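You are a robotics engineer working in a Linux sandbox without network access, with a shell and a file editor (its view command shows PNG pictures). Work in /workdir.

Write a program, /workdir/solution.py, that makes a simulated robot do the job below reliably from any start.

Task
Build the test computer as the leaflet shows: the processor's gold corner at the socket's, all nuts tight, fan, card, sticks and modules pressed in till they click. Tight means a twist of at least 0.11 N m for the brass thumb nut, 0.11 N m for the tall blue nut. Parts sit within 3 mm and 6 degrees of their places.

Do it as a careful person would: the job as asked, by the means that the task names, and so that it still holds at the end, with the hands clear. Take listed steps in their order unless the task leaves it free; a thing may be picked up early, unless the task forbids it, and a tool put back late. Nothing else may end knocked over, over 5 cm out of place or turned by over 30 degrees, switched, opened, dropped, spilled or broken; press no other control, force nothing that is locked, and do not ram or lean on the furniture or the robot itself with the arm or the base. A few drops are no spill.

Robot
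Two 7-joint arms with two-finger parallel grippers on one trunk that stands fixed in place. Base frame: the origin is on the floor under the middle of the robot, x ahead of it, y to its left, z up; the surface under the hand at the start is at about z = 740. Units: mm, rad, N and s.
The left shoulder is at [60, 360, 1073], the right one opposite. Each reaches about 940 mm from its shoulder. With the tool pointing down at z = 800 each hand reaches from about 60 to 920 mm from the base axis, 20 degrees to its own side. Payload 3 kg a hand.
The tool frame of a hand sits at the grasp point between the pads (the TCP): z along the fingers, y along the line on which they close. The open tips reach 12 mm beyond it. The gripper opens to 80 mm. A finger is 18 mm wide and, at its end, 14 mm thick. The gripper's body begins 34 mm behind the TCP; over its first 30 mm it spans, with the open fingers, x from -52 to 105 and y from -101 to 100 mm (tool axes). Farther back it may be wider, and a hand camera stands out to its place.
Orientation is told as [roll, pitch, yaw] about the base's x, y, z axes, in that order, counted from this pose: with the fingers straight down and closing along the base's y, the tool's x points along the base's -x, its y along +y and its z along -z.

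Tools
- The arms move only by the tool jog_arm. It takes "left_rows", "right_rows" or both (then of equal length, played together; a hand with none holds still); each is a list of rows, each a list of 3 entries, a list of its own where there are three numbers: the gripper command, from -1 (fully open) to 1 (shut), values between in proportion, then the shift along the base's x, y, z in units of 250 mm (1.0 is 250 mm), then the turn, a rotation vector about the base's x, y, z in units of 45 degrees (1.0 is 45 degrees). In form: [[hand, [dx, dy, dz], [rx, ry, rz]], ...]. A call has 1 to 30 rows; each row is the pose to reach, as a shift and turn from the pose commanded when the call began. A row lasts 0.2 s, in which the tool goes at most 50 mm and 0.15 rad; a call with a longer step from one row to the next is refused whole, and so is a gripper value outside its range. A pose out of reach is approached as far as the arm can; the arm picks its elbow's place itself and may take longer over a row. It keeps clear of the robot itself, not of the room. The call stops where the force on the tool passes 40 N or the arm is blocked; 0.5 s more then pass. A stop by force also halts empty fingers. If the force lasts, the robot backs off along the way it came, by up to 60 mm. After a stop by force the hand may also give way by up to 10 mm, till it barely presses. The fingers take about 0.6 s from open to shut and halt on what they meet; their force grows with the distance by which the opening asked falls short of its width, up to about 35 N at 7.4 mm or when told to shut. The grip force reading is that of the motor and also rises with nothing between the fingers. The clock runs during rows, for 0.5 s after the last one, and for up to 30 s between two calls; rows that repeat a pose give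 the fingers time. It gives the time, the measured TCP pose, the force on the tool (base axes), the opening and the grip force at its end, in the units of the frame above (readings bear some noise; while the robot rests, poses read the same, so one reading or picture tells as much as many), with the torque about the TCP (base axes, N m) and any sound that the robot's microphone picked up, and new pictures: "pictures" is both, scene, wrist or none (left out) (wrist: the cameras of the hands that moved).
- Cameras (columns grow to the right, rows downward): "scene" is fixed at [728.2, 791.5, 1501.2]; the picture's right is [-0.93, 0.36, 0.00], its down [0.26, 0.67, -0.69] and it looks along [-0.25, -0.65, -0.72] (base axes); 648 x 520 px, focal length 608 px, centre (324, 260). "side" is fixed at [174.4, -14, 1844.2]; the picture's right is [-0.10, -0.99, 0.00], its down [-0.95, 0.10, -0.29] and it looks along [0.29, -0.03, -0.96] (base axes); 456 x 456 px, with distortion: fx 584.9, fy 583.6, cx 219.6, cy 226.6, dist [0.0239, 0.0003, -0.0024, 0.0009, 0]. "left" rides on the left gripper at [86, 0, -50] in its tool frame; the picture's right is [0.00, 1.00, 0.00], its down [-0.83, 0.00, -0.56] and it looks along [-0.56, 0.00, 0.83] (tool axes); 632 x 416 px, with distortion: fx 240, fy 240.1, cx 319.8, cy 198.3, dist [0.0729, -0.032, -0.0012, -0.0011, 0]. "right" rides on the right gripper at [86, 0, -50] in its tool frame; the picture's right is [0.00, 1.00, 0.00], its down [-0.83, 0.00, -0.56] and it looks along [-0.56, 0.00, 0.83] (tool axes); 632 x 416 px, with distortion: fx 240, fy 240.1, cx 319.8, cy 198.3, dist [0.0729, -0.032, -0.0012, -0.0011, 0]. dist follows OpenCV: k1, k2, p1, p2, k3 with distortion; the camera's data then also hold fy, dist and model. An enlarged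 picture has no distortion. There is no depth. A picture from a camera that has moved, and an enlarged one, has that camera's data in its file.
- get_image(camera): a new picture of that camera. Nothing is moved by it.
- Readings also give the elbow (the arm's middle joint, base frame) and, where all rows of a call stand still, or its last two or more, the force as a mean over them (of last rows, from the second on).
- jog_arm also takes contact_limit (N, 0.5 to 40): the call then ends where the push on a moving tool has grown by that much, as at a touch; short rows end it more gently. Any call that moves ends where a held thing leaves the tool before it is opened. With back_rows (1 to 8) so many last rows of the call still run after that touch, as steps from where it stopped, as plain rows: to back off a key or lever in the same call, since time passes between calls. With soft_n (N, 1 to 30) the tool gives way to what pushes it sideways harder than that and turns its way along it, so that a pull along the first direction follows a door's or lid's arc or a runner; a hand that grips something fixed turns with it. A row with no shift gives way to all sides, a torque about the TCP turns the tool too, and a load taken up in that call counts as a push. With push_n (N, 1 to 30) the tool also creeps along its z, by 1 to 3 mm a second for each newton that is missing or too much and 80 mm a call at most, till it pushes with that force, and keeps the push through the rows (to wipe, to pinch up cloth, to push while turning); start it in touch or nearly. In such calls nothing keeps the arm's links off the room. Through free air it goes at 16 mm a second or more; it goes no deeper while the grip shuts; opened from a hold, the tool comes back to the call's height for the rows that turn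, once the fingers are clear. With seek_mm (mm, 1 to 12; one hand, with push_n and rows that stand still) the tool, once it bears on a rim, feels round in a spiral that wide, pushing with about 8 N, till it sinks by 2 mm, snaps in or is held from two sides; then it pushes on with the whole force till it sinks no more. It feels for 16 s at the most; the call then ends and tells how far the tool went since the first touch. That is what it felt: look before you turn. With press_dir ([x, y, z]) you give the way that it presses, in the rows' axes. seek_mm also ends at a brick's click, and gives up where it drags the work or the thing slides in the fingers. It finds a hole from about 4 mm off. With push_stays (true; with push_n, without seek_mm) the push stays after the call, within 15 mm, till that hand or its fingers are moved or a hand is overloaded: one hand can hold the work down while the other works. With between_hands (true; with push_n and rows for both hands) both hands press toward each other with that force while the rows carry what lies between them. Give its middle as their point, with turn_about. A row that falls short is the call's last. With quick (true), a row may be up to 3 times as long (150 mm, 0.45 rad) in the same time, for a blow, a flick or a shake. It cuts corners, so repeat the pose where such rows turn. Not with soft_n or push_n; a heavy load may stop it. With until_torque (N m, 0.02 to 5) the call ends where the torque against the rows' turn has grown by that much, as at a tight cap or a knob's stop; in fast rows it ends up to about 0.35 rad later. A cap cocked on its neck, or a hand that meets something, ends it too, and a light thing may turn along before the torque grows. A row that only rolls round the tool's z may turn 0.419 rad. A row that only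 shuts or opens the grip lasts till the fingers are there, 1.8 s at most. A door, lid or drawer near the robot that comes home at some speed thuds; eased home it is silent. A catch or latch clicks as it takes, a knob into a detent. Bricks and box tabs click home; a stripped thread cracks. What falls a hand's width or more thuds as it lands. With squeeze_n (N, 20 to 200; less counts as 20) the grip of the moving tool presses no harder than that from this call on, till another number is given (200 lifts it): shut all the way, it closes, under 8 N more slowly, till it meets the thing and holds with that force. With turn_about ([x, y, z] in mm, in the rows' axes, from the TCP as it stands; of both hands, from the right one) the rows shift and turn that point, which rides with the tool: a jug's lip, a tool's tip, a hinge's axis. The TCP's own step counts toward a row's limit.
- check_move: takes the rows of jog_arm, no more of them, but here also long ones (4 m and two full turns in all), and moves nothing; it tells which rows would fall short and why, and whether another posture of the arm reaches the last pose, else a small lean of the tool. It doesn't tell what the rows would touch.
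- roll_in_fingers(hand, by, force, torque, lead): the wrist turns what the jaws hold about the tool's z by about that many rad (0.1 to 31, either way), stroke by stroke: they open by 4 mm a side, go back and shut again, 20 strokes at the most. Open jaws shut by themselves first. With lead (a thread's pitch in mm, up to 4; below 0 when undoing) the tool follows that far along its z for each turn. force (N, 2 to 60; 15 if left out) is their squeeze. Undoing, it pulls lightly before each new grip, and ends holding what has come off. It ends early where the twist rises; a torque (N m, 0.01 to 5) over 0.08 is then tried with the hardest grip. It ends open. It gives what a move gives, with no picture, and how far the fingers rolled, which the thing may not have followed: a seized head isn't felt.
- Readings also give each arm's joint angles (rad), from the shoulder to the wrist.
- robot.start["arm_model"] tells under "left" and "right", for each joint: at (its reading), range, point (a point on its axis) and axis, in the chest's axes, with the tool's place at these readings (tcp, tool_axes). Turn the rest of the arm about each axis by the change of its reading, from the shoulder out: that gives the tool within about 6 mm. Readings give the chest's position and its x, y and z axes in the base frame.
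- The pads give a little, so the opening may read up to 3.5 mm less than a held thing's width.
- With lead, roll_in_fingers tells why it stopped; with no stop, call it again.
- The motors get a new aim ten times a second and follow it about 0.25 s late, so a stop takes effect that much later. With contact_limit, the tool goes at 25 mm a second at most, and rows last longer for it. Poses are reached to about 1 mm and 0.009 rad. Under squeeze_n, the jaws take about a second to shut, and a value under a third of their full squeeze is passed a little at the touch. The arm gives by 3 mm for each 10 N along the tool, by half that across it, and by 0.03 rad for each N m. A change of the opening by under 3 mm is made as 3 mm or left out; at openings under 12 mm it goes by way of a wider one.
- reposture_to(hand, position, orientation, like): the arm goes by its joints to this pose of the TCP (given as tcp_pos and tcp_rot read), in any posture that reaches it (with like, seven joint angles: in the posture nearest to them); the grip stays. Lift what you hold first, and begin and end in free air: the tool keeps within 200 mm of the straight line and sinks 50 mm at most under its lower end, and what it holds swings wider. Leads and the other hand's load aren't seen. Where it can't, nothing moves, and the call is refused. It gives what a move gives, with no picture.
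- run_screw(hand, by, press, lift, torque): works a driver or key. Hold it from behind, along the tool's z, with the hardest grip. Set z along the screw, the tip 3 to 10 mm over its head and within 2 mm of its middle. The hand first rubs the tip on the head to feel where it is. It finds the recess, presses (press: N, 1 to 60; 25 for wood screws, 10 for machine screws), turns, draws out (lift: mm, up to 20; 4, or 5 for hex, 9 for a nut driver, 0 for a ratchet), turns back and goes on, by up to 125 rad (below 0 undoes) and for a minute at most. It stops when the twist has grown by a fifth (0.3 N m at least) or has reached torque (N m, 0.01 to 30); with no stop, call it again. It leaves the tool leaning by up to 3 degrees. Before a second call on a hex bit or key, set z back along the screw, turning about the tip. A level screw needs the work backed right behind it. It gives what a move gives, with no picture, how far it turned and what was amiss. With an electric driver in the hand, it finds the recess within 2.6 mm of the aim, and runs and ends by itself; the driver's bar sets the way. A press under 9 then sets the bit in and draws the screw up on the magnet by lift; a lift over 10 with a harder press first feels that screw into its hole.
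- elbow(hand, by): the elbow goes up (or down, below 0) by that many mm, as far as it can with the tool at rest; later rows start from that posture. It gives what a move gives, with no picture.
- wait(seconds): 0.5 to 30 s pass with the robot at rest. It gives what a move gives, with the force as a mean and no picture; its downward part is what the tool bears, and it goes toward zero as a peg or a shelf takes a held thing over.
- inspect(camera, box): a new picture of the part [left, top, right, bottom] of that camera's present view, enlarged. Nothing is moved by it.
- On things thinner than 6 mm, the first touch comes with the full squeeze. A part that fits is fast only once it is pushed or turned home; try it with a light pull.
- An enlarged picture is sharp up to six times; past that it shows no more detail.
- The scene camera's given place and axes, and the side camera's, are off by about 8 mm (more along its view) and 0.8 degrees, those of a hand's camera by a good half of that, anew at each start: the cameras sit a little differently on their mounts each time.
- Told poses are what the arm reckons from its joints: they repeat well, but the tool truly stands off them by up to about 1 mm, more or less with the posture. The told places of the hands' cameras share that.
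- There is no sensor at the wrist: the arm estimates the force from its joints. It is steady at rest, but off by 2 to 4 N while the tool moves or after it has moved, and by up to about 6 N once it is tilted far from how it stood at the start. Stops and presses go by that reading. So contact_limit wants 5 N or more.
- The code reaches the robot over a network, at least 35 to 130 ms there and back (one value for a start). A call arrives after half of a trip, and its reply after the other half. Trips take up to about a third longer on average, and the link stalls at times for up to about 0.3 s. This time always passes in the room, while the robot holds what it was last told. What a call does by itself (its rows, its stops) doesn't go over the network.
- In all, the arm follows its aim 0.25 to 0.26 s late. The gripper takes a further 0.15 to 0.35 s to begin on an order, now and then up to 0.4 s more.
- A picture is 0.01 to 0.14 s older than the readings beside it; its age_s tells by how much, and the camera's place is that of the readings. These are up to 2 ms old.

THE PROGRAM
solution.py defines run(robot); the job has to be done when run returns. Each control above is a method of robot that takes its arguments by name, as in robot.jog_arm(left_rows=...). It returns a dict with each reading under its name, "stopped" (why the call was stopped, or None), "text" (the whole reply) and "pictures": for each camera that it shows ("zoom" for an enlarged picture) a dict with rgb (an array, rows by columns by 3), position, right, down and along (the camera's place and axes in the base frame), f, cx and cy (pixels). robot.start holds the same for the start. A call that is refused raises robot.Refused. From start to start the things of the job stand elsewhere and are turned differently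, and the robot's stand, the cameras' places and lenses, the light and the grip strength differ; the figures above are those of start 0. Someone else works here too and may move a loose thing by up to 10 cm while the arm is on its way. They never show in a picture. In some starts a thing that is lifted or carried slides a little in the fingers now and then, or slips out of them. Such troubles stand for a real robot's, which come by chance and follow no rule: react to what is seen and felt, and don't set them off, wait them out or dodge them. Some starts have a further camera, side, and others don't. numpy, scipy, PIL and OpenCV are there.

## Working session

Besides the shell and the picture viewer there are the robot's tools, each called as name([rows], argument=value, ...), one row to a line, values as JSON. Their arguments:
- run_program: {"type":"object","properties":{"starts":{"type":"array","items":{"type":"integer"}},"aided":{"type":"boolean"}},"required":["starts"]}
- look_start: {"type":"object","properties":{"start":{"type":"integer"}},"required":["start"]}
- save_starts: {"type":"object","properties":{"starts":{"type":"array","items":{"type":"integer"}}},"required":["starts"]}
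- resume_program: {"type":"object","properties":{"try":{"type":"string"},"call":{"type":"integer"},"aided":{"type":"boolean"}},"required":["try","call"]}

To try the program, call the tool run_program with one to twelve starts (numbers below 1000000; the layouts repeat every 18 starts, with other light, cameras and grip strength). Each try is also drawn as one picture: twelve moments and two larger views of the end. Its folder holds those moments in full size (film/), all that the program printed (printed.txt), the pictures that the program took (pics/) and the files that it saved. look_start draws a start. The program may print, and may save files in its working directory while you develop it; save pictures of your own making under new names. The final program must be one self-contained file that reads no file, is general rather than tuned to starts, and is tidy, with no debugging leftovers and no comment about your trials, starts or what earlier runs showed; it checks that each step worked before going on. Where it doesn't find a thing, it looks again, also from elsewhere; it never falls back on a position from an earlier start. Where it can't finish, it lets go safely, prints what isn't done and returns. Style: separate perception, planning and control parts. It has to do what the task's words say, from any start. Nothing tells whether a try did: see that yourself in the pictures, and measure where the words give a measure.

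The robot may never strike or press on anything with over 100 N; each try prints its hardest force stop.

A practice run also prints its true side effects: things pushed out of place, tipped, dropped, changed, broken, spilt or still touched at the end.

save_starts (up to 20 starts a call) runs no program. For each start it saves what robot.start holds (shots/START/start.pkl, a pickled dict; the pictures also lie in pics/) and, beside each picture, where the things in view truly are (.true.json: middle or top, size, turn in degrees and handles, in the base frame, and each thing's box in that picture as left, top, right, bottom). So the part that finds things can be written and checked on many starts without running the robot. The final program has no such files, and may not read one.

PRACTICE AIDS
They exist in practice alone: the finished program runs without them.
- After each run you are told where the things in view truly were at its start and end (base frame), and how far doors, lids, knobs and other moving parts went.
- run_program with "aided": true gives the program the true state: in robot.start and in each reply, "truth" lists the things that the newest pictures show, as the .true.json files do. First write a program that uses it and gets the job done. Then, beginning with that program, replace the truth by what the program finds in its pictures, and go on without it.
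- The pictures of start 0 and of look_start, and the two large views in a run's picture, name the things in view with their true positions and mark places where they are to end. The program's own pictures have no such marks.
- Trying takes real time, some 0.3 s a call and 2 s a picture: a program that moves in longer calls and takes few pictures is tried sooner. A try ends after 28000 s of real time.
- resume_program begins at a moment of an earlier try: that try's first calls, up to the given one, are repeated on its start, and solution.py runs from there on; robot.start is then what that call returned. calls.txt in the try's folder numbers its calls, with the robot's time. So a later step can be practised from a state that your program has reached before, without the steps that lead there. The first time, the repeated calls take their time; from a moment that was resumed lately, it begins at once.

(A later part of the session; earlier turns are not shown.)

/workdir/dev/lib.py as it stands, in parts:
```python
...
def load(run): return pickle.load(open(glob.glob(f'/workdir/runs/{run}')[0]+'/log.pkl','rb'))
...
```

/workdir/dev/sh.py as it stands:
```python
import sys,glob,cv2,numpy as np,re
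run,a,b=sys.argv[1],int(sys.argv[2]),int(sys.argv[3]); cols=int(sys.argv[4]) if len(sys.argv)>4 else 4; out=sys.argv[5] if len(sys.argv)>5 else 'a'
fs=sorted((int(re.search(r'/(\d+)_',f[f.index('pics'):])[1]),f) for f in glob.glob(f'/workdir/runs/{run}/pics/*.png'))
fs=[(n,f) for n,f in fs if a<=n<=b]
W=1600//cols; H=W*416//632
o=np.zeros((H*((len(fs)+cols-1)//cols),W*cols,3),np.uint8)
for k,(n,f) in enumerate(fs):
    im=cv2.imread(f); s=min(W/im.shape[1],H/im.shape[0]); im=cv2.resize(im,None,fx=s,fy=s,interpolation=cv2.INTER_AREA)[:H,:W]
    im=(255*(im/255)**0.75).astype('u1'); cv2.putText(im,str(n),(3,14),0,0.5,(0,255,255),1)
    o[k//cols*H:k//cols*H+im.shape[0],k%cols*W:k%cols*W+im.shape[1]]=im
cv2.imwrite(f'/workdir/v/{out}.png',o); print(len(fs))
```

```bash
cd /workdir; cat src/44_plan.py
```

```text
# ---------------------------------------------------------------------------
# Planning: holds, transfers, routes and viewpoints
# ---------------------------------------------------------------------------

MOST_LEAN = 52.0
LOOK_BACK = 65.0
EASY = 24.0
DRAGS = 45.0, 90.0, 135.0
ELBOW_ROOM = 115.0
OFF_THE_EDGE = 220.0
HANDS_APART, FINGERS_APART = 14.0, 6.0
LAYING_TOOLS = np.array([turn(x=roll) @ tool_pose((0, 0, 0), 0, pitch) for roll in (0, -9, 9, -18, 18)
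                         for pitch in range(-24, 49 - abs(roll), 4)])

Stance = namedtuple('Stance', 'cost side tool part', defaults=(None, None, None))
Transfer = namedtuple('Transfer', 'cost thing hold pick put place handover', defaults=(None,) * 6)
Handover = namedtuple('Handover', 'cost hold part', defaults=(None, None))
Sweep = namedtuple('Sweep', 'cost side hold first last', defaults=(None,) * 4)
Passage = namedtuple('Passage', 'stops posture onward', defaults=(None, ()))
NO_STANCE, NO_TRANSFER = Stance(np.inf), Transfer(np.inf)


def cheapest(options, default):
    return min(options, key=lambda option: option.cost, default=default)


def lean_of(tools):
    return np.degrees(np.arccos(np.clip(-tools[..., 2, 2], -1, 1)))


def lean_cost(tools, most=MOST_LEAN):
    return np.where(lean_of(tools) <= most, (lean_of(tools) / 15) ** 2, np.inf)[()]


class Hold:
    """A way to hold a part: tool is the tool's pose in the part's axes."""

    def __init__(self, kind, pinch, tool, cost):
        self.kind, self.pinch, self.tool, self.cost = kind, pinch, tool, cost
        self.opening, self.release = (min(OPEN, pinch.width + play) for play in pinch.plays)

    @property
    def fingers(self):
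        return finger_skin(self.pinch.width, max(self.opening, self.release))

    @functools.cache
    def clears(self, other):
        """Whether two hands can have this hold and another on one part."""
        return all(solid.distance(carry(inverse(other.tool) @ self.tool, points[::3])).min() > room
                   for points, solids, room in ((self.fingers, finger_solids(other.opening), FINGERS_APART),
                                                (body_skin(), HAND_BODY + finger_solids(other.opening), HANDS_APART))
                   for solid in solids)

    def fits(self):
        """Whether the hand keeps off the rest of the part."""
        skin = carry(inverse(self.tool), self.kind.skin)
        return (all(solid.distance(skin).min() > 4 for solid in HAND_BODY)
                and all(solid.distance(skin).min() > 0 for solid in finger_solids(self.opening)))


@functools.cache
def holds_of(kind):
    holds = []
    for rank, pinch in enumerate(kind.pinches):
        offsets = [(0.0, short) for short in np.linspace(0, pinch.slack, 1 + int(np.ceil(pinch.slack / 1.5)))]
        offsets += [(aside, pinch.slack) for aside in (-5.5, -3, 3, 5.5) if pinch.slack > 7]
        for sign, pitch in itertools.product((1, -1), range(-180, 180, 4)):
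            across = turn(x=90 * sign) if pinch.axis[2] else turn(z=heading(sign * pinch.axis) - 90)
            tool = shift(*pinch.spot) @ across @ tool_pose((0, 0, 0), 0, pitch)
            if pinch.pointing is None or angle_between(tool[:3, 2], pinch.pointing) < 7:
                holds += [Hold(kind, pinch, tool @ shift(aside, 0, -short),
                               min(rank, 1) + pinch.risk + 0.2 * short + 0.7 * abs(aside)) for aside, short in offsets]
    return holds, np.array([hold.tool for hold in holds]), np.array([hold.cost for hold in holds])


def holds_for(kind, *poses, most_lean=MOST_LEAN):
    """The holds that serve a part in all of these poses, with their costs, the best first."""
    holds, tools, costs = holds_of(kind)
    costs = costs + sum(lean_cost(pose @ tools, most_lean) for pose in poses)
    return [(costs[index], holds[index]) for index in np.argsort(costs, kind='stable') if costs[index] < np.inf]


def alike(kind, pose):
    """The poses that a part could just as well be said to have."""
    if abs(pose[2, 2]) > 0.9:
        return [pose @ turn(z=yaw) for yaw in kind.turns]
    return [pose, pose @ shift(z=SPACER_HEIGHT) @ turn(x=180)] if kind is SPACER else [pose]


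def rough_holds(thing):
    """Yields holds from above on a part as it lies, whichever way that is."""
    kind, to_part = thing.kind, inverse(thing.pose)
    square = heading(min(thing.pose[:3, :3].T, key=lambda axis: abs(axis[2])))
    for yaw, along in itertools.product(range(0, 180, 10), (0, -1, 1) + (-1.9, 1.9) * int(kind.radius > 50)):
        frame = shift(*thing.middle) @ turn(z=square + yaw)
        skin = carry(inverse(frame) @ thing.pose, kind.skin)
        x = along * max(5.0, 0.45 * skin[:, 0].max())
        between, *beside = (skin[np.abs(skin[:, 0] - x - aside) < 10] for aside in (0, -4, 4))
        low, high = between.min(0), between.max(0)
        flanks = [between[np.abs(between[:, 1] - y) < 1.5] for y in (low[1], high[1])]
        offsets = np.max([flank.min(0) for flank in flanks], 0) - np.min([flank.max(0) for flank in flanks], 0)
        skew = np.maximum(offsets, 0) @ (1, 0, 0.6)
        wedge = np.ptp([np.ptp(strip[:, 1]) if len(strip) else 0 for strip in beside])
        enough = min(flank[:, 2].max() for flank in flanks) - 2.5
        shallowest = max(low[2] + 1, enough)
        risk = 2 * abs(along) + skew + 2.5 * wedge + 8 * (shallowest - enough)
        spot = frame @ shift(x, (low[1] + high[1]) / 2, shallowest + FINGER_TIP)
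        pinch = Pinch((to_part @ spot)[:3, 3], round(high[1] - low[1]), (to_part @ frame)[:3, 1], 0, (8, 14))
        depths = (6, 4, 2, 0) if pinch.width < OPEN - 8 else ()
        for deeper, half, pitch in itertools.product(depths, (0, 180), range(-45, 46, 15)):
            tool = tool_pose((0, 0, 0), half, pitch)
            corner = min(carry(tool, [(-9, 0, FINGER_TIP), (9, 0, FINGER_TIP)]), key=lambda point: point[2])
            tool = shift(-corner[0] * min(1, abs(pitch) / 45), 0, -FINGER_TIP - deeper - corner[2]) @ tool
            cost = pinch.width / 10 + risk + (6 - deeper) * (0.4 + abs(pitch) / 15)
            yield Hold(kind, pinch, to_part @ spot @ tool, cost)


def righting(hold):
    """The cost and the pose in which to lay down a held part: as nearly upright as may be, a keyed one flat."""
    kind, poses = hold.kind, LAYING_TOOLS @ inverse(hold.tool)
    ups = np.array([rest[2, :3] for rest in (kind.rests[1:] if kind in KEYED else kind.rests[:1])])
    agreement = poses[:, 2, :3] @ ups.T
    agreement = np.abs(agreement) if kind in KEYED else agreement
    costs = lean_cost(LAYING_TOOLS) + np.degrees(np.arccos(np.clip(agreement.max(1), -1, 1))) / 2.5
    return costs.min(), placed(poses[costs.argmin()], (0, 0, 0)) @ shift(*-kind.middle)


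def backed(tool, distance):
    """The tool drawn up by a distance, along the faces of its pads."""
    return shift(*distance * unit(UP - tool[2, 1] * tool[:3, 1])) @ tool


def lookout(tool):
    """From where the hand's camera has a good view of what the tool is to reach."""
    return shift(z=LOOK_BACK) @ tool


class Setting:
    """The bench without the parts to be moved, and with any places filled: where could a hand stand?"""

    def __init__(self, planner, without, filled):
        self.planner, self.scene, self.arms = planner, planner.scene, planner.arms
        parts = [(thing.kind, thing.pose) for thing in self.scene.things if thing not in without]
        parts += [(place.kind, self.scene.pose_of(place)) for place in filled]
        solids = [solid.moved(pose) for kind, pose in parts for solid in kind.bodies]
        self.relief = Relief(self.scene.corner, solids, planner.fixed.heights)
        self.stances = {}

    def tool_cost(self, side, tool, fingers, limit=np.inf):
        """What speaks against a pose, its lean apart; not worked out beyond the limit."""
        arm = self.arms[side]
        if not arm.may_reach(tool):
            return np.inf
        cost = (arm.twist(tool) / 110) ** 2 + (max(0.0, -arm.sign * tool[1, 3] - 60) / 70) ** 2
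        cost += self.planner.shunning(side, tool)
        for term in (lambda: self.relief.crowding(tool, fingers), lambda: self.planner.strain(side, tool)):
            cost = cost + term() if cost < limit else np.inf
        return cost

    def stance(self, side, hold, poses):
        """The best way for a hand to have this hold on a part in one of these poses."""
        key = side, hold, poses[0].tobytes()
        if key not in self.stances:
            arm, best = self.arms[side], NO_STANCE
            for pose in sorted(poses, key=lambda pose: abs(arm.twist(pose @ hold.tool))):
                tool = pose @ hold.tool
                cost = self.tool_cost(side, tool, hold.fingers, best.cost)
                if cost < best.cost and self.planner.strain(side, lookout(tool)) < np.inf:
                    best = Stance(cost, side, tool, pose)
            self.stances[key] = best
        return self.stances[key]

    def transfer(self, thing, start, goal, place=None, limit=np.inf):
        """The best way to take a part at one pose and to let it go at another."""
        starts, goals = alike(thing.kind, start), alike(thing.kind, goal)
        best = Transfer(limit)
        for (cost, hold), side in itertools.product(holds_for(thing.kind, start, goal), self.arms):
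            cost += 0.5 * (side != self.planner.busy_side)
            if cost < best.cost and hold.fits:
                put = self.stance(side, hold, goals)
                pick = self.stance(side, hold, starts) if cost + put.cost < best.cost else NO_STANCE
                if cost + pick.cost + put.cost < best.cost:
                    best = Transfer(cost + pick.cost + put.cost, thing, hold, pick, put, place)
        return best if best.thing else NO_TRANSFER

    def sides_for(self, kind, pose, *others, limit=np.inf):
        """The hands that could have a part in this pose, with a hold that would serve other poses too."""
        poses, holds = alike(kind, pose), holds_for(kind, pose, *others)
        return [side for side in self.arms if any(
            hold.fits and cost + self.stance(side, hold, poses).cost < limit for cost, hold in holds if cost < limit)]

    def gaps(self):
        """For each cell, the distance to the nearest that is not known to be bare bench."""
        bare = np.zeros(self.relief.heights.shape, np.uint8)
        bare[self.relief.cells(self.scene.spots[self.scene.seen])] = 1
        bare = cv2.dilate(bare, np.ones((17, 17), np.uint8)) & (self.relief.heights < TABLE + 0.5)
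        return cv2.distanceTransform(bare, cv2.DIST_L2, 5)

    def board_rest_poses(self, board):
        """Yields the other poses that the mainboard could take on its rest, without covering a known part."""
        others = np.array([thing.middle for thing in self.scene.things if thing is not board])
        for x, y, yaw in itertools.product((-36, -18, 0, 18, 36), (-40, 0, 40), range(0, 360, 90)):
            pose = self.scene.tray @ ON_BOARD_REST @ shift(x, y) @ turn(z=yaw)
            differs = length((pose - board.pose)[:2, 3]) > 20 or abs(pose[:3, 0] @ board.pose[:3, 0]) < 0.8
            if (differs and self.relief.headroom(carry(pose, BOARD.skin), 4) > -0.5
                    and BOARD.bodies[0].distance(carry(inverse(pose), others) * (1, 1, 0)).min() > 14):
                yield pose

    def free_poses(self, thing, wish, rests):
        """Yields poses on the bare bench that a part could take, the best first.

        wish gives a spot's cost; rests are the ways to lie there, each with a cost.
        What can roll is kept away from the bench's open front edge.
        """
        kind, spots = thing.kind, self.scene.spots[self.scene.seen]
        brinks = np.maximum(0.0, OFF_THE_EDGE + self.scene.tray[0, 3] + BENCH_X[0] - spots[:, 0]) / 25
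        wishes = [wish(spot) for spot in spots] + brinks * kind.round
        options = [(4 + wish(pose[:3, 3]), pose) for pose in self.board_rest_poses(thing)] if kind is BOARD else []
        for change, rest in rests:
            for yaw in range(0, 360 // len(kind.turns) if abs(rest[2, 2]) > 0.999 else 360, 30):
                pose = turn(z=yaw) @ rest
                outline = carry(pose, kind.skin[::len(kind.skin) // 500 + 1])
                gaps = self.gaps[self.relief.cells(spots[:, None] + outline)].min(1)
                options += [(change + max(0.0, 60 - gap) / 8 + cost, shift(*spot[:2], TABLE) @ pose)
                            for spot, gap, cost in zip(spots, gaps, wishes) if gap > 6]
        chosen = {}
        for _, pose in sorted(options, key=leading):
            near = chosen.setdefault(pose[:3, :3].tobytes(), [])
            if all(length(other - pose[:2, 3]) > 50 for other in near):
                near.append(pose[:2, 3])
                yield pose

    def laying(self, thing, side, hold):
        """Where a hand can lay down what it holds, if may be so that either hand can take it again."""
        def wish(spot):
            return length(spot - thing.middle) / 200 + sum(
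                max(0.0, length(spot[:2] - arm.points[0, :2]) - 660) / 20 for arm in self.arms.values())

        kind, best = thing.kind, NO_STANCE
        rest = kind.resting(righting(hold)[1])
        rest = shift(z=max(0.0, 1 - carry(rest @ hold.tool, hold.fingers)[:, 2].min())) @ rest
        for rank, pose in enumerate(itertools.islice(self.free_poses(thing, wish, [(0, rest)]), 120)):
            stance = self.stance(side, hold, alike(kind, pose) if pose[2, 2] > 0.999 else [pose])
            cost = stance.cost + 0.05 * rank
            if cost < best.cost:
                cost += (20, 4, 0)[len(self.sides_for(kind, self.scene.settled(kind, pose), limit=EASY / 2))]
            best = cheapest([best, stance._replace(cost=cost)], best)
        return best

    def salvage(self, thing):
        """A transfer that takes a part out of a cramped or askew pose by any hold, to a free spot."""
        overturned = thing.kind in SQUAT and thing.pose[2, 2] < -0.3
        options = [(hold.cost + lean_cost(thing.pose @ hold.tool), hold) for hold in rough_holds(thing)]
        options = [(cost if overturned else cost + righting(hold)[0], hold) for cost, hold in options
                   if self.relief.headroom(carry(thing.pose @ hold.tool, hold.fingers), 1) > 0.5]
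        best, layings = NO_TRANSFER, 0
        for (cost, hold), side in itertools.product(sorted(options, key=leading), self.arms):
            pick = self.stance(side, hold, [thing.pose]) if cost + 3 < best.cost and layings < 6 else NO_STANCE
            if cost + pick.cost + 3 < best.cost and hold.fits:
                begun, layings = Transfer(cost + pick.cost, thing, hold, pick), layings + 1
                best = cheapest([best, self.turned_over(begun) if overturned else self.laid(begun, side, hold)], best)
        return best

    def laid(self, transfer, side, hold):
        """A transfer that is begun, ended on a free spot by the hand with this hold."""
< truncated lines 268-330 >
... it will go on, where that is not this one.
        """
        kind, later = thing.kind, later or self
        takers = self.sides_for(kind, thing.pose)
        givers = takers if goal is None else later.sides_for(kind, goal, thing.pose) or later.sides_for(kind, goal)

        def cost_of(spot):
            return wish(spot) + sum(min(max(0.0, length(spot[:2] - self.arms[side].points[0, :2]) - 620) / 15
                                        for side in sides) for sides in (takers, givers))

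        rests = [(0 if rest[2, 2] > 0.9 else 1 + angle_between(rest[2, :3], thing.pose[2, :3]) / 10, rest)
                 for rest in kind.rests if abs(rest[2, 2]) < 0.9 or kind not in KEYED]
        found, tries = [], bool(takers and givers) * (60 if kind in KEYED else 600)
        for rank, pose in enumerate(itertools.islice(later.free_poses(thing, cost_of, rests), tries)):
            limit = cheapest(found, NO_TRANSFER).cost - 0.03 * rank
            second = Transfer(0.0) if goal is None else later.conveyance(thing, pose, goal, limit=limit)
            first = self.transfer(thing, thing.pose, pose, limit=limit - second.cost) if second.cost < limit else second
            if first.thing:
                found.append(first._replace(cost=first.cost + second.cost + 0.03 * rank))
            if found and 0.03 * rank > 0.1 * found[-1].cost:
                break
        return cheapest(found, NO_TRANSFER)

    def dragging(self, thing):
        """A transfer without a hold: shut fingers bear on a part and draw it to where there is more room."""
        skin, fingers = carry(thing.pose, thing.kind.skin), finger_skin(0.0)
        tops = Relief(self.scene.corner, moved(thing.kind.bodies, thing.pose))

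        def hindrance(way):
            scraping = sum(self.relief.hemming(skin + gone * unit(way), 0) for gone in np.arange(length(way), 1, -15))
            hemming = sum(self.relief.hemming(skin + way, margin) for margin in (11, 30))
            toppling = max(0.0, np.ptp(skin[:, 2]) - 25) / 2
            return 10 * scraping + hemming + toppling + length(way) / 90

        ways = [turn(z=yaw)[:3, 0] * drag for yaw in range(0, 360, 5) for drag in DRAGS]
        ways = sorted(((hindrance(way), way) for way in ways), key=leading)[:40]
        best = NO_TRANSFER
        for (cost, way), side, yaw, pitch in itertools.product(ways, self.arms, range(0, 360, 30), (0, 20)):
            tool = tool_pose(thing.middle + 60 * UP, yaw, pitch) @ shift(z=-FINGER_TIP)
            tool = shift(z=-tops.headroom(carry(tool, fingers), 0)) @ tool
            cost += lean_cost(tool)
            poses = [shift(*share * way) @ tool for share in np.linspace(0, 1, 4)]
            for pose in poses:
                cost += self.tool_cost(side, shift(z=2) @ pose, fingers) / 2 if cost < best.cost else np.inf
            if cost < best.cost:
                best = Transfer(cost, thing, None, Stance(0, side, poses[0]), Stance(0, side, poses[-1]))
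        return best

    def sweep(self, nut):
        """The widest turn that a hand can give a nut on its stud, in yaws of the tool."""
        seat, best = shift(*self.scene.pose_of(nut.place)[:3, 3] - UP), Sweep(np.inf)
        for (base, hold), (side, arm) in itertools.product(holds_for(nut.kind, seat), self.arms.items()):
            base += lean_of(hold.tool) / 2 + (side != self.planner.busy_side)
            centred = abs(carry(inverse(hold.tool), hold.pinch.spot)[0]) < 1
            if base + 5 < best.cost and centred and hold.tool[1, 1] > 0.5 and lean_of(hold.tool) < 17:
                yaws = heading(arm.wrist(seat @ hold.tool)) - 45 * arm.sign + np.arange(150, -151, -10)
                costs = [self.tool_cost(side, seat @ turn(z=yaw) @ hold.tool, hold.fingers) for yaw in yaws]
                for first, last in itertools.combinations(range(len(yaws)), 2):
                    span = yaws[first] - yaws[last]
                    cost = base + max(costs[first:last + 1]) + 900 / span
                    if 35 < span < 185 and cost < best.cost:
                        best = Sweep(cost, side, hold, yaws[first], yaws[last])
        return best

    def best_tool(self, options, fingers):
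        """The best of some poses, each with a cost of its own, for either hand."""
        best = NO_STANCE
        for (cost, tool), side in itertools.product(sorted(options, key=lambda option: option[0]), self.arms):
            cost += 0.5 * (side != self.planner.busy_side)
            cost += self.tool_cost(side, tool, fingers, best.cost - cost)
            best = Stance(cost, side, tool) if cost < best.cost else best
        return best

    def crowning(self, thing):
        """How shut fingers can bear on a part in its place."""
        spot, yaw = thing.kind.crown
        seat = self.scene.pose_of(thing.place)
        tools = [seat @ tool_pose(spot, yaw + half, pitch) @ shift(z=-FINGER_TIP)
                 for half in (0, 180) for pitch in range(-20, 21, 5)]
        return self.best_tool([(lean_cost(tool), tool) for tool in tools], finger_skin(0.0))

    def vantage(self, target, distance, yaw=0.0, pitch=22.0):
        """From where a hand's camera looks at a point, as nearly as may be with this yaw and pitch."""
        options = []
        for swing, tip, farther in itertools.product(range(-180, 180, 30), (-30, -20, -10, 0, 10), (0, 60)):
            camera = tool_pose((0, 0, 0), yaw + swing, pitch + tip) @ CAMERA_MOUNT
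            tool = tool_pose(target - (distance + farther) * camera[:3, 2] - camera[:3, 3], yaw + swing, pitch + tip)
            options.append((abs(swing) / 12 + abs(tip) / 4 + farther / 8, tool))
        return self.best_tool(options, finger_skin(OPEN))

    def route(self, side, start, end, points):
        """The stops of a move: up as far as the points on the tool need it, across and down.

        It may bend away from the leaflet and the walls.
        """
        routes, (x, y) = [], self.scene.tray[:2, 3]
        for rear, right in itertools.product((np.inf, x - 30), (-np.inf, y - 60)):
            bends = [placed(pose, (min(pose[0, 3], rear), max(pose[1, 3], right), pose[2, 3]))
                     for pose in (start, end) if pose[0, 3] > rear or pose[1, 3] < right]
            if bends or not routes:
                routes.append(self.route_through(side, [start, *bends, end], points))
        return min(routes, key=lambda route: route[0])[1]

    def route_through(self, side, corners, points):
        """The cost and the stops of a route that passes over these poses."""
        start, end = corners[0], corners[-1]
        poses = [start] + [pose for leg in zip(corners, corners[1:]) for pose in self.arms[side].way(*leg, 15)]
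        shapes = [carry(pose, points) for pose in poses]
        floor = TABLE + 70 * (length((end - start)[:2, 3]) > 120)
        level = max(pose[2, 3] + max(18 - self.relief.headroom(shape, 11), floor - shape[:, 2].min())
                    for pose, shape in zip(poses, shapes))
        rooms = [self.relief.wall_room(shape) for shape in shapes]
        squeeze = max(0.0, min(25, rooms[0], rooms[-1]) - min(rooms))
        stops = [at_height(pose, max(level, pose[2, 3])) for pose in corners]
        stops = stops[:1] * 2 * int(level > start[2, 3]) + stops[1:] + [stops[-1], end] * int(level > end[2, 3])
        return level + 30 * len(corners) + 30 * squeeze, [start] + stops

    def passage(self, side, joints, start, end, points, loaded):
        """A route. Where the arm would fare badly on it, or its posture has drifted, it leads to a
        roomy spot first, where the arm takes a fresh posture, and onward from there."""
        arm, rate = self.arms[side], functools.partial(self.planner.roughness, side)
        stops, posture = self.route(side, start, end, points), arm.posture(end)
        roughness, ending = rate(joints, stops)
        drifted = abs(ending[2]) > abs(posture[2]) + (1.2 if loaded else 0.6)
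        near = length((end - start)[:2, 3]) < 40 and length(turn_between(start, end)) < 15
        if near or (roughness < 1 and not drifted):
            return Passage(stops)
        hub = min(self.scene.tray[0, 3] - 30, 600), -30 + 130 * arm.sign, 1010
        inward = [self.route(side, start, placed(pose, hub), points) for pose in (arm.levelled(start), start)]
        inward = min(inward, key=lambda stops: max(0.9, rate(joints, stops)[0]))
        onward = [self.route(side, placed(pose, hub), end, points) for pose in (arm.levelled(end), end)]
        postures = [arm.posture(onward[0][0]), rate(posture, onward[1][::-1])[1]]
        rates = [max(0.9, rate(*option)[0]) for option in zip(postures, onward)]
        if max(rate(joints, inward)[0], min(rates)) > max(1.0, roughness):
            return Passage(stops)
        return Passage(inward, postures[np.argmin(rates)], onward[np.argmin(rates)])


class Planner:
    """Chooses the next transfer, and remembers the poses that did not work out."""

    def __init__(self, scene, arms):
        self.scene, self.arms = scene, arms
        self.fixed = Relief(scene.corner, scene.fixtures)
        self.busy_side = 'right'
        self.shunned = []

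    def setting(self, *without, filled=()):
        return Setting(self, without, filled)

    def elbow_cost(self, elbow_y):
        room = elbow_y - self.scene.tray[1, 3] - BENCH_Y[0]
        return max(0.0, 170 - room) / 10 if room > ELBOW_ROOM else np.inf

    def strain(self, side, tool):
        cost, elbow_y = self.arms[side].strain(tool)
        return cost + self.elbow_cost(elbow_y)

    def roughness(self, side, joints, stops):
        """How badly the arm would fare on a move, where below 1 is well; and its joints at the end."""
        arm = self.arms[side]
        track = arm.follow(joints, stops)
        frames = [arm.forward(joints) for joints in track]
        spare = arm.spare(track).min(0)
        faults = [(0.45 - spare[[0, 1, 2, 4]].min()) / 0.1, (0.3 - spare.min()) / 0.12,
                  np.abs(np.diff(track, axis=0)).max() / 0.35, length((frames[-1][0] - stops[-1])[:3, 3]) / 3,
                  min(self.elbow_cost(min(frame[1][3, 1] for frame in frames)) / 4.5, 9.0)]
        return max(faults), track[-1]

    def shunning(self, side, tool):
        return 6.0 * sum(side == other.side and length((tool - other.tool)[:3, 3]) < 15
                         and np.abs(tool - other.tool)[:3, :3].max() < 0.3 for other in self.shunned)

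    def goal(self, place):
        """The pose in which a part may be let go at the latest."""
        return shift(z=place.inside - 2) @ self.scene.pose_of(place)

    def transfers(self, places):
        """Yields what could be done next for these places, the most direct first; not each is a transfer."""
        place = max(places, key=self.remoteness)
        if place is BOARD_PLACE:
            yield self.forestalling()
        for on_build in (True, False):
            things = [thing for thing in self.scene.loose(place.kind) if self.scene.on_build(thing) == on_build]
            yield self.delivery(place, things)
            for thing in sorted(things, key=lambda thing: not thing.fallen):
                yield from self.freeings(thing)

    def freeings(self, thing):
        """Yields what could be done about a part that cannot go to its place from where it lies."""
        setting = self.setting(thing)
        if thing.fallen:
            dragging = setting.dragging(thing)
            yield cheapest([setting.salvage(thing), dragging._replace(cost=dragging.cost + 40)], None)
        yield self.clearing(thing)
        if not thing.fallen and thing.kind is not BOARD:
            yield setting.salvage(thing)

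    def remoteness(self, place):
        return min(length(self.goal(place)[:3, 3] - arm.points[0]) for arm in self.arms.values())

    def delivery(self, place, things):
        """The transfer of one of some parts to a place, or else one that leads up to it."""
        goal, best = self.goal(place), NO_TRANSFER
        settings = {thing: self.setting(thing) for thing in things}
        for thing, setting in settings.items():
            best = cheapest([best, setting.conveyance(thing, thing.pose, goal, place, best.cost)], best)
        for thing, setting in settings.items() if best.cost > 36 else ():
            relay = setting.detour(
                thing, goal, lambda spot: (length(spot - thing.middle) + length(spot - goal[:3, 3])) / 200)
            best = cheapest([best, relay._replace(cost=relay.cost + 14)], best)
        return best

    def forestalling(self):
        """A transfer that moves a part which the growing build would put out of reach."""
        for number, places in enumerate(STEPS):
            filled = [place for earlier in STEPS[:number] for place in earlier if not self.scene.at(place)]
            for thing in self.scene.loose(places[0].kind) if BOARD_PLACE in filled else ():
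                later = self.setting(thing, *self.scene.of(BOARD), filled=filled)
                if not later.sides_for(thing.kind, thing.pose, limit=EASY):
                    now = self.setting(thing)
                    transfer = now.detour(thing, self.goal(places[0]), lambda spot: length(spot - thing.middle) / 200,
                                          self.setting(thing, filled=filled))
                    if transfer.thing and transfer.pick.cost < EASY / 2:
                        return transfer
        return NO_TRANSFER

    def clearing(self, thing):
        """A transfer that takes a neighbour out of the way to a part."""
        others = [other for other in self.scene.loose() if other is not thing
                  and length(other.middle - thing.middle) < 125 + other.kind.radius]
        others.sort(key=lambda other: (not self.setting(thing, other).sides_for(thing.kind, thing.pose),
                                       length(other.middle - thing.middle) - other.kind.radius))
        transfers = (self.removal(other, thing.middle) for other in others
                     if other.kind not in KEYED or abs(other.pose[2, 2]) < 0.9)
        return next((transfer for transfer in transfers if transfer.thing), NO_TRANSFER)

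    def uncovering(self, board):
        """A transfer that shifts the mainboard off as many as may be of the spots not yet seen."""
        setting = self.setting(board)
        for pose in sorted(setting.board_rest_poses(board), key=lambda pose: len(self.scene.covered(pose, 12))):
            transfer = setting.transfer(board, board.pose, pose, limit=EASY / 2)
            if transfer.thing and len(self.scene.covered(pose)) < len(self.scene.covered(board.pose)):
                return transfer
        return self.removal(board, self.scene.covered(board.pose).mean(0))

    def removal(self, thing, avoided):
        """A transfer that takes a part well away from a point."""
        clear = 150 + thing.kind.radius
        return self.setting(thing).detour(
            thing, None, lambda spot: max(0.0, clear - length(spot - avoided)) / 12 + length(spot - thing.middle) / 200)
```

```bash
cd /workdir; python3 - <<'E'
import json,glob
for s in (267,285):
    print(s); seen={}
    for f in glob.glob(f'shots/{s}/pics/*.true.json'):
        d=json.load(open(f))
        items=d if isinstance(d,list) else d.get('things',d)
        for t in items:
            k=(t['name'],tuple(t.get('middle',t.get('top'))))
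            seen[k]=t.get('turn',t.get('turn_deg'))
    for k,v in sorted(seen.items()): print('  ',k,v)
E
python3 dev/sh.py 053_start285 22 74 5 a; sed -n 266,332p src/44_plan.py
```

```text
267
33
    def laid(self, transfer, side, hold):
        """A transfer that is begun, ended on a free spot by the hand with this hold."""
        put = self.laying(transfer.thing, side, hold)
        return transfer._replace(cost=transfer.cost + put.cost, put=put)

    def turned_over(self, transfer):
        """A transfer that is begun, ended by the other hand, which takes the part from its top."""
        giving, side = transfer.hold, transfer.pick.side
        holds = sorted(rough_holds(Thing(giving.kind, np.eye(4))), key=lambda hold: hold.cost + lean_cost(hold.tool))
        takings = itertools.islice((hold for hold in holds if hold.fits and giving.clears(hold)), 8)
        handover = min((self.meeting(side, giving, hold) for hold in takings),
                       key=lambda option: option.cost + option.hold.cost, default=None)
        if handover is None:
            return NO_TRANSFER
        passed = transfer._replace(cost=transfer.cost + handover.cost, handover=handover)
        return self.laid(passed, next(other for other in self.arms if other != side), handover.hold)

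    def takings(self, kind, pose):
        """The costs, holds and stances with which either hand could have a part, leaning but little."""
        found = {}
        for (cost, hold), side in itertools.product(holds_for(kind, pose, most_lean=33), self.arms):
            shallow = length(hold.tool[:3, 3] - hold.pinch.spot) > 0.7 * hold.pinch.slack
            key = side, hold.pinch, hold.tool[:3, :3].tobytes(), shallow
            if key not in found and hold.fits:
                stance = self.stance(side, hold, [pose])
                if stance.side:
                    found[key] = cost + stance.cost, hold, stance
        return list(found.values())

    def meeting(self, side, giving, taking):
        """The best pose in the air for a part that passes from the hand on this side to the other."""
        ways = np.array([giving.tool[:3, 2], taking.tool[:3, 2]])
        left, cameras = self.arms[side].sign * unit(ways[1] - ways[0]), giving.tool[:3, 0] + taking.tool[:3, 0]
        ahead = unit(np.cross(left, -ways.sum(0) if ways[0] @ ways[1] > -0.9 else cameras))
        level = np.eye(4)
        level[:3, :3] = ahead, left, np.cross(ahead, left)
        options, y = [], self.scene.tray[1, 3] + 330
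        for x, yaw, roll in itertools.product((460, 560), (0, -25, 25), (0, -12, 12)):
            part = shift(x, y, TABLE + 240) @ turn(z=yaw) @ turn(x=roll) @ level @ shift(*-giving.kind.middle)
            costs = [self.tool_cost(each, part @ hold.tool, hold.fingers)
                     for each in self.arms for hold in [giving if each == side else taking]]
            options.append(Handover(sum(costs) + (abs(yaw) + abs(roll)) / 20, taking, part))
        return cheapest(options, None)

    def passing(self, thing, start, goal, place):
        """A transfer in which one hand takes a part as it lies and the other one brings it to its goal."""
        pairs = itertools.product(self.takings(thing.kind, start), self.takings(thing.kind, goal))
        best = NO_TRANSFER
        for (cost, giving, pick), (more, taking, put) in sorted(pairs, key=lambda pair: pair[0][0] + pair[1][0]):
            across = -0.85 < giving.tool[:3, 2] @ taking.tool[:3, 2] < 0.5
            if cost + more + 6 < best.cost and pick.side != put.side and across and giving.clears(taking):
                handover = self.meeting(pick.side, giving, taking)
                if cost + more + handover.cost < best.cost:
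                    best = Transfer(cost + more + handover.cost, thing, giving, pick, put, place, handover)
        return best

    def conveyance(self, thing, start, goal, place=None, limit=np.inf):
        """The best transfer by one hand; a keyed part that has fallen over is rather stood up with both."""
        passing = self.passing(thing, start, goal, place) if thing.kind in KEYED and start[2, 2] < 0.9 else NO_TRANSFER
        return passing if passing.cost < limit else self.transfer(thing, start, goal, place, limit)

    def detour(self, thing, goal, wish, later=None):
        """A transfer to a free spot from which the part can go on to its goal, if it has one.

        later is the setting in which it will go on, where that is not this one.
        """
        kind, later = thing.kind, later or selfTraceback (most recent call last):
  File "<stdin>", line 8, in <module>
TypeError: 'NoneType' object is not iterable
```

```bash
cd /workdir; head -c 900 shots/285/pics/000_scene.true.json; echo; sed -n 1,80p dev/t37.py
```

```text
{"time_s": 0.0, "things": [{"name": "small mainboard", "centre": [536.0, 302.0, 768.0], "size": [212.0, 170.0, 31.0], "yaw": -101.0, "tilt": 6, "foot_top_z": [740.0, 797.0], "box": [293, 355, 471, 520]}, {"name": "orange board spacer", "centre": [552.0, 213.0, 747.0], "size": [14.0, 14.0, 14.0], "yaw": -83.0, "tilt": 0, "foot_top_z": [740.0, 754.0]}, {"name": "orange board spacer", "centre": [752.0, 157.0, 747.0], "size": [14.0, 14.0, 14.0], "yaw": 110.0, "tilt": 0, "foot_top_z": [740.0, 754.0], "box": [167, 394, 180, 410]}, {"name": "orange board spacer", "centre": [705.0, 130.0, 747.0], "size": [14.0, 14.0, 14.0], "yaw": 149.0, "tilt": 0, "foot_top_z": [740.0, 754.0], "box": [198, 366, 210, 382]}, {"name": "small processor", "centre":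 [623.0, -210.0, 757.0], "size": [40.0, 40.0, 5.0], "yaw": -90.0, "tilt": 0, "foot_top_z": [754.0, 759.0], "box": [180, 182, 210, 204]}, {"name": "heat si
exec(open('/workdir/dev/off.py').read())
cv2.setNumThreads(1)
o=Off('050_start276'); sc=mkscene(*pickle.load(open('/tmp/s276.pkl','rb')),8)
T=shift(620.14,-245.78,766.27)@turn(-15.39,-39.68,5.92); th=Thing(CARD,T)
P=Planner(sc,{k:Arm(o.start,k) for k in('left','right')}); sc.things.append(th); th.askew=True
for q in (T,T@turn(z=180)):
    th.pose=q; t=time.time()
    for tr in P.transfers(STEPS[8]):
        print(trs(tr),tr.hold and tr.hold.pinch.width,round(time.time()-t))
        if tr.thing: break
o=Off('050_start272'); sc=mkscene(*pickle.load(open('/tmp/s272.pkl','rb')),5)
th=Thing(BLUE_NUT,pickle.load(open('/tmp/n272.pkl','rb'))[0]); th.askew=True
sc.things+=[Thing(BLUE_NUT,shift(499,-122,TABLE)@BLUE_NUT.rests[1]),th]
P=Planner(sc,{k:Arm(o.start,k) for k in('left','right')}); t=time.time()
for tr in P.transfers(STEPS[5]):
    print(trs(tr),round(time.time()-t))
    if tr.thing: break
```

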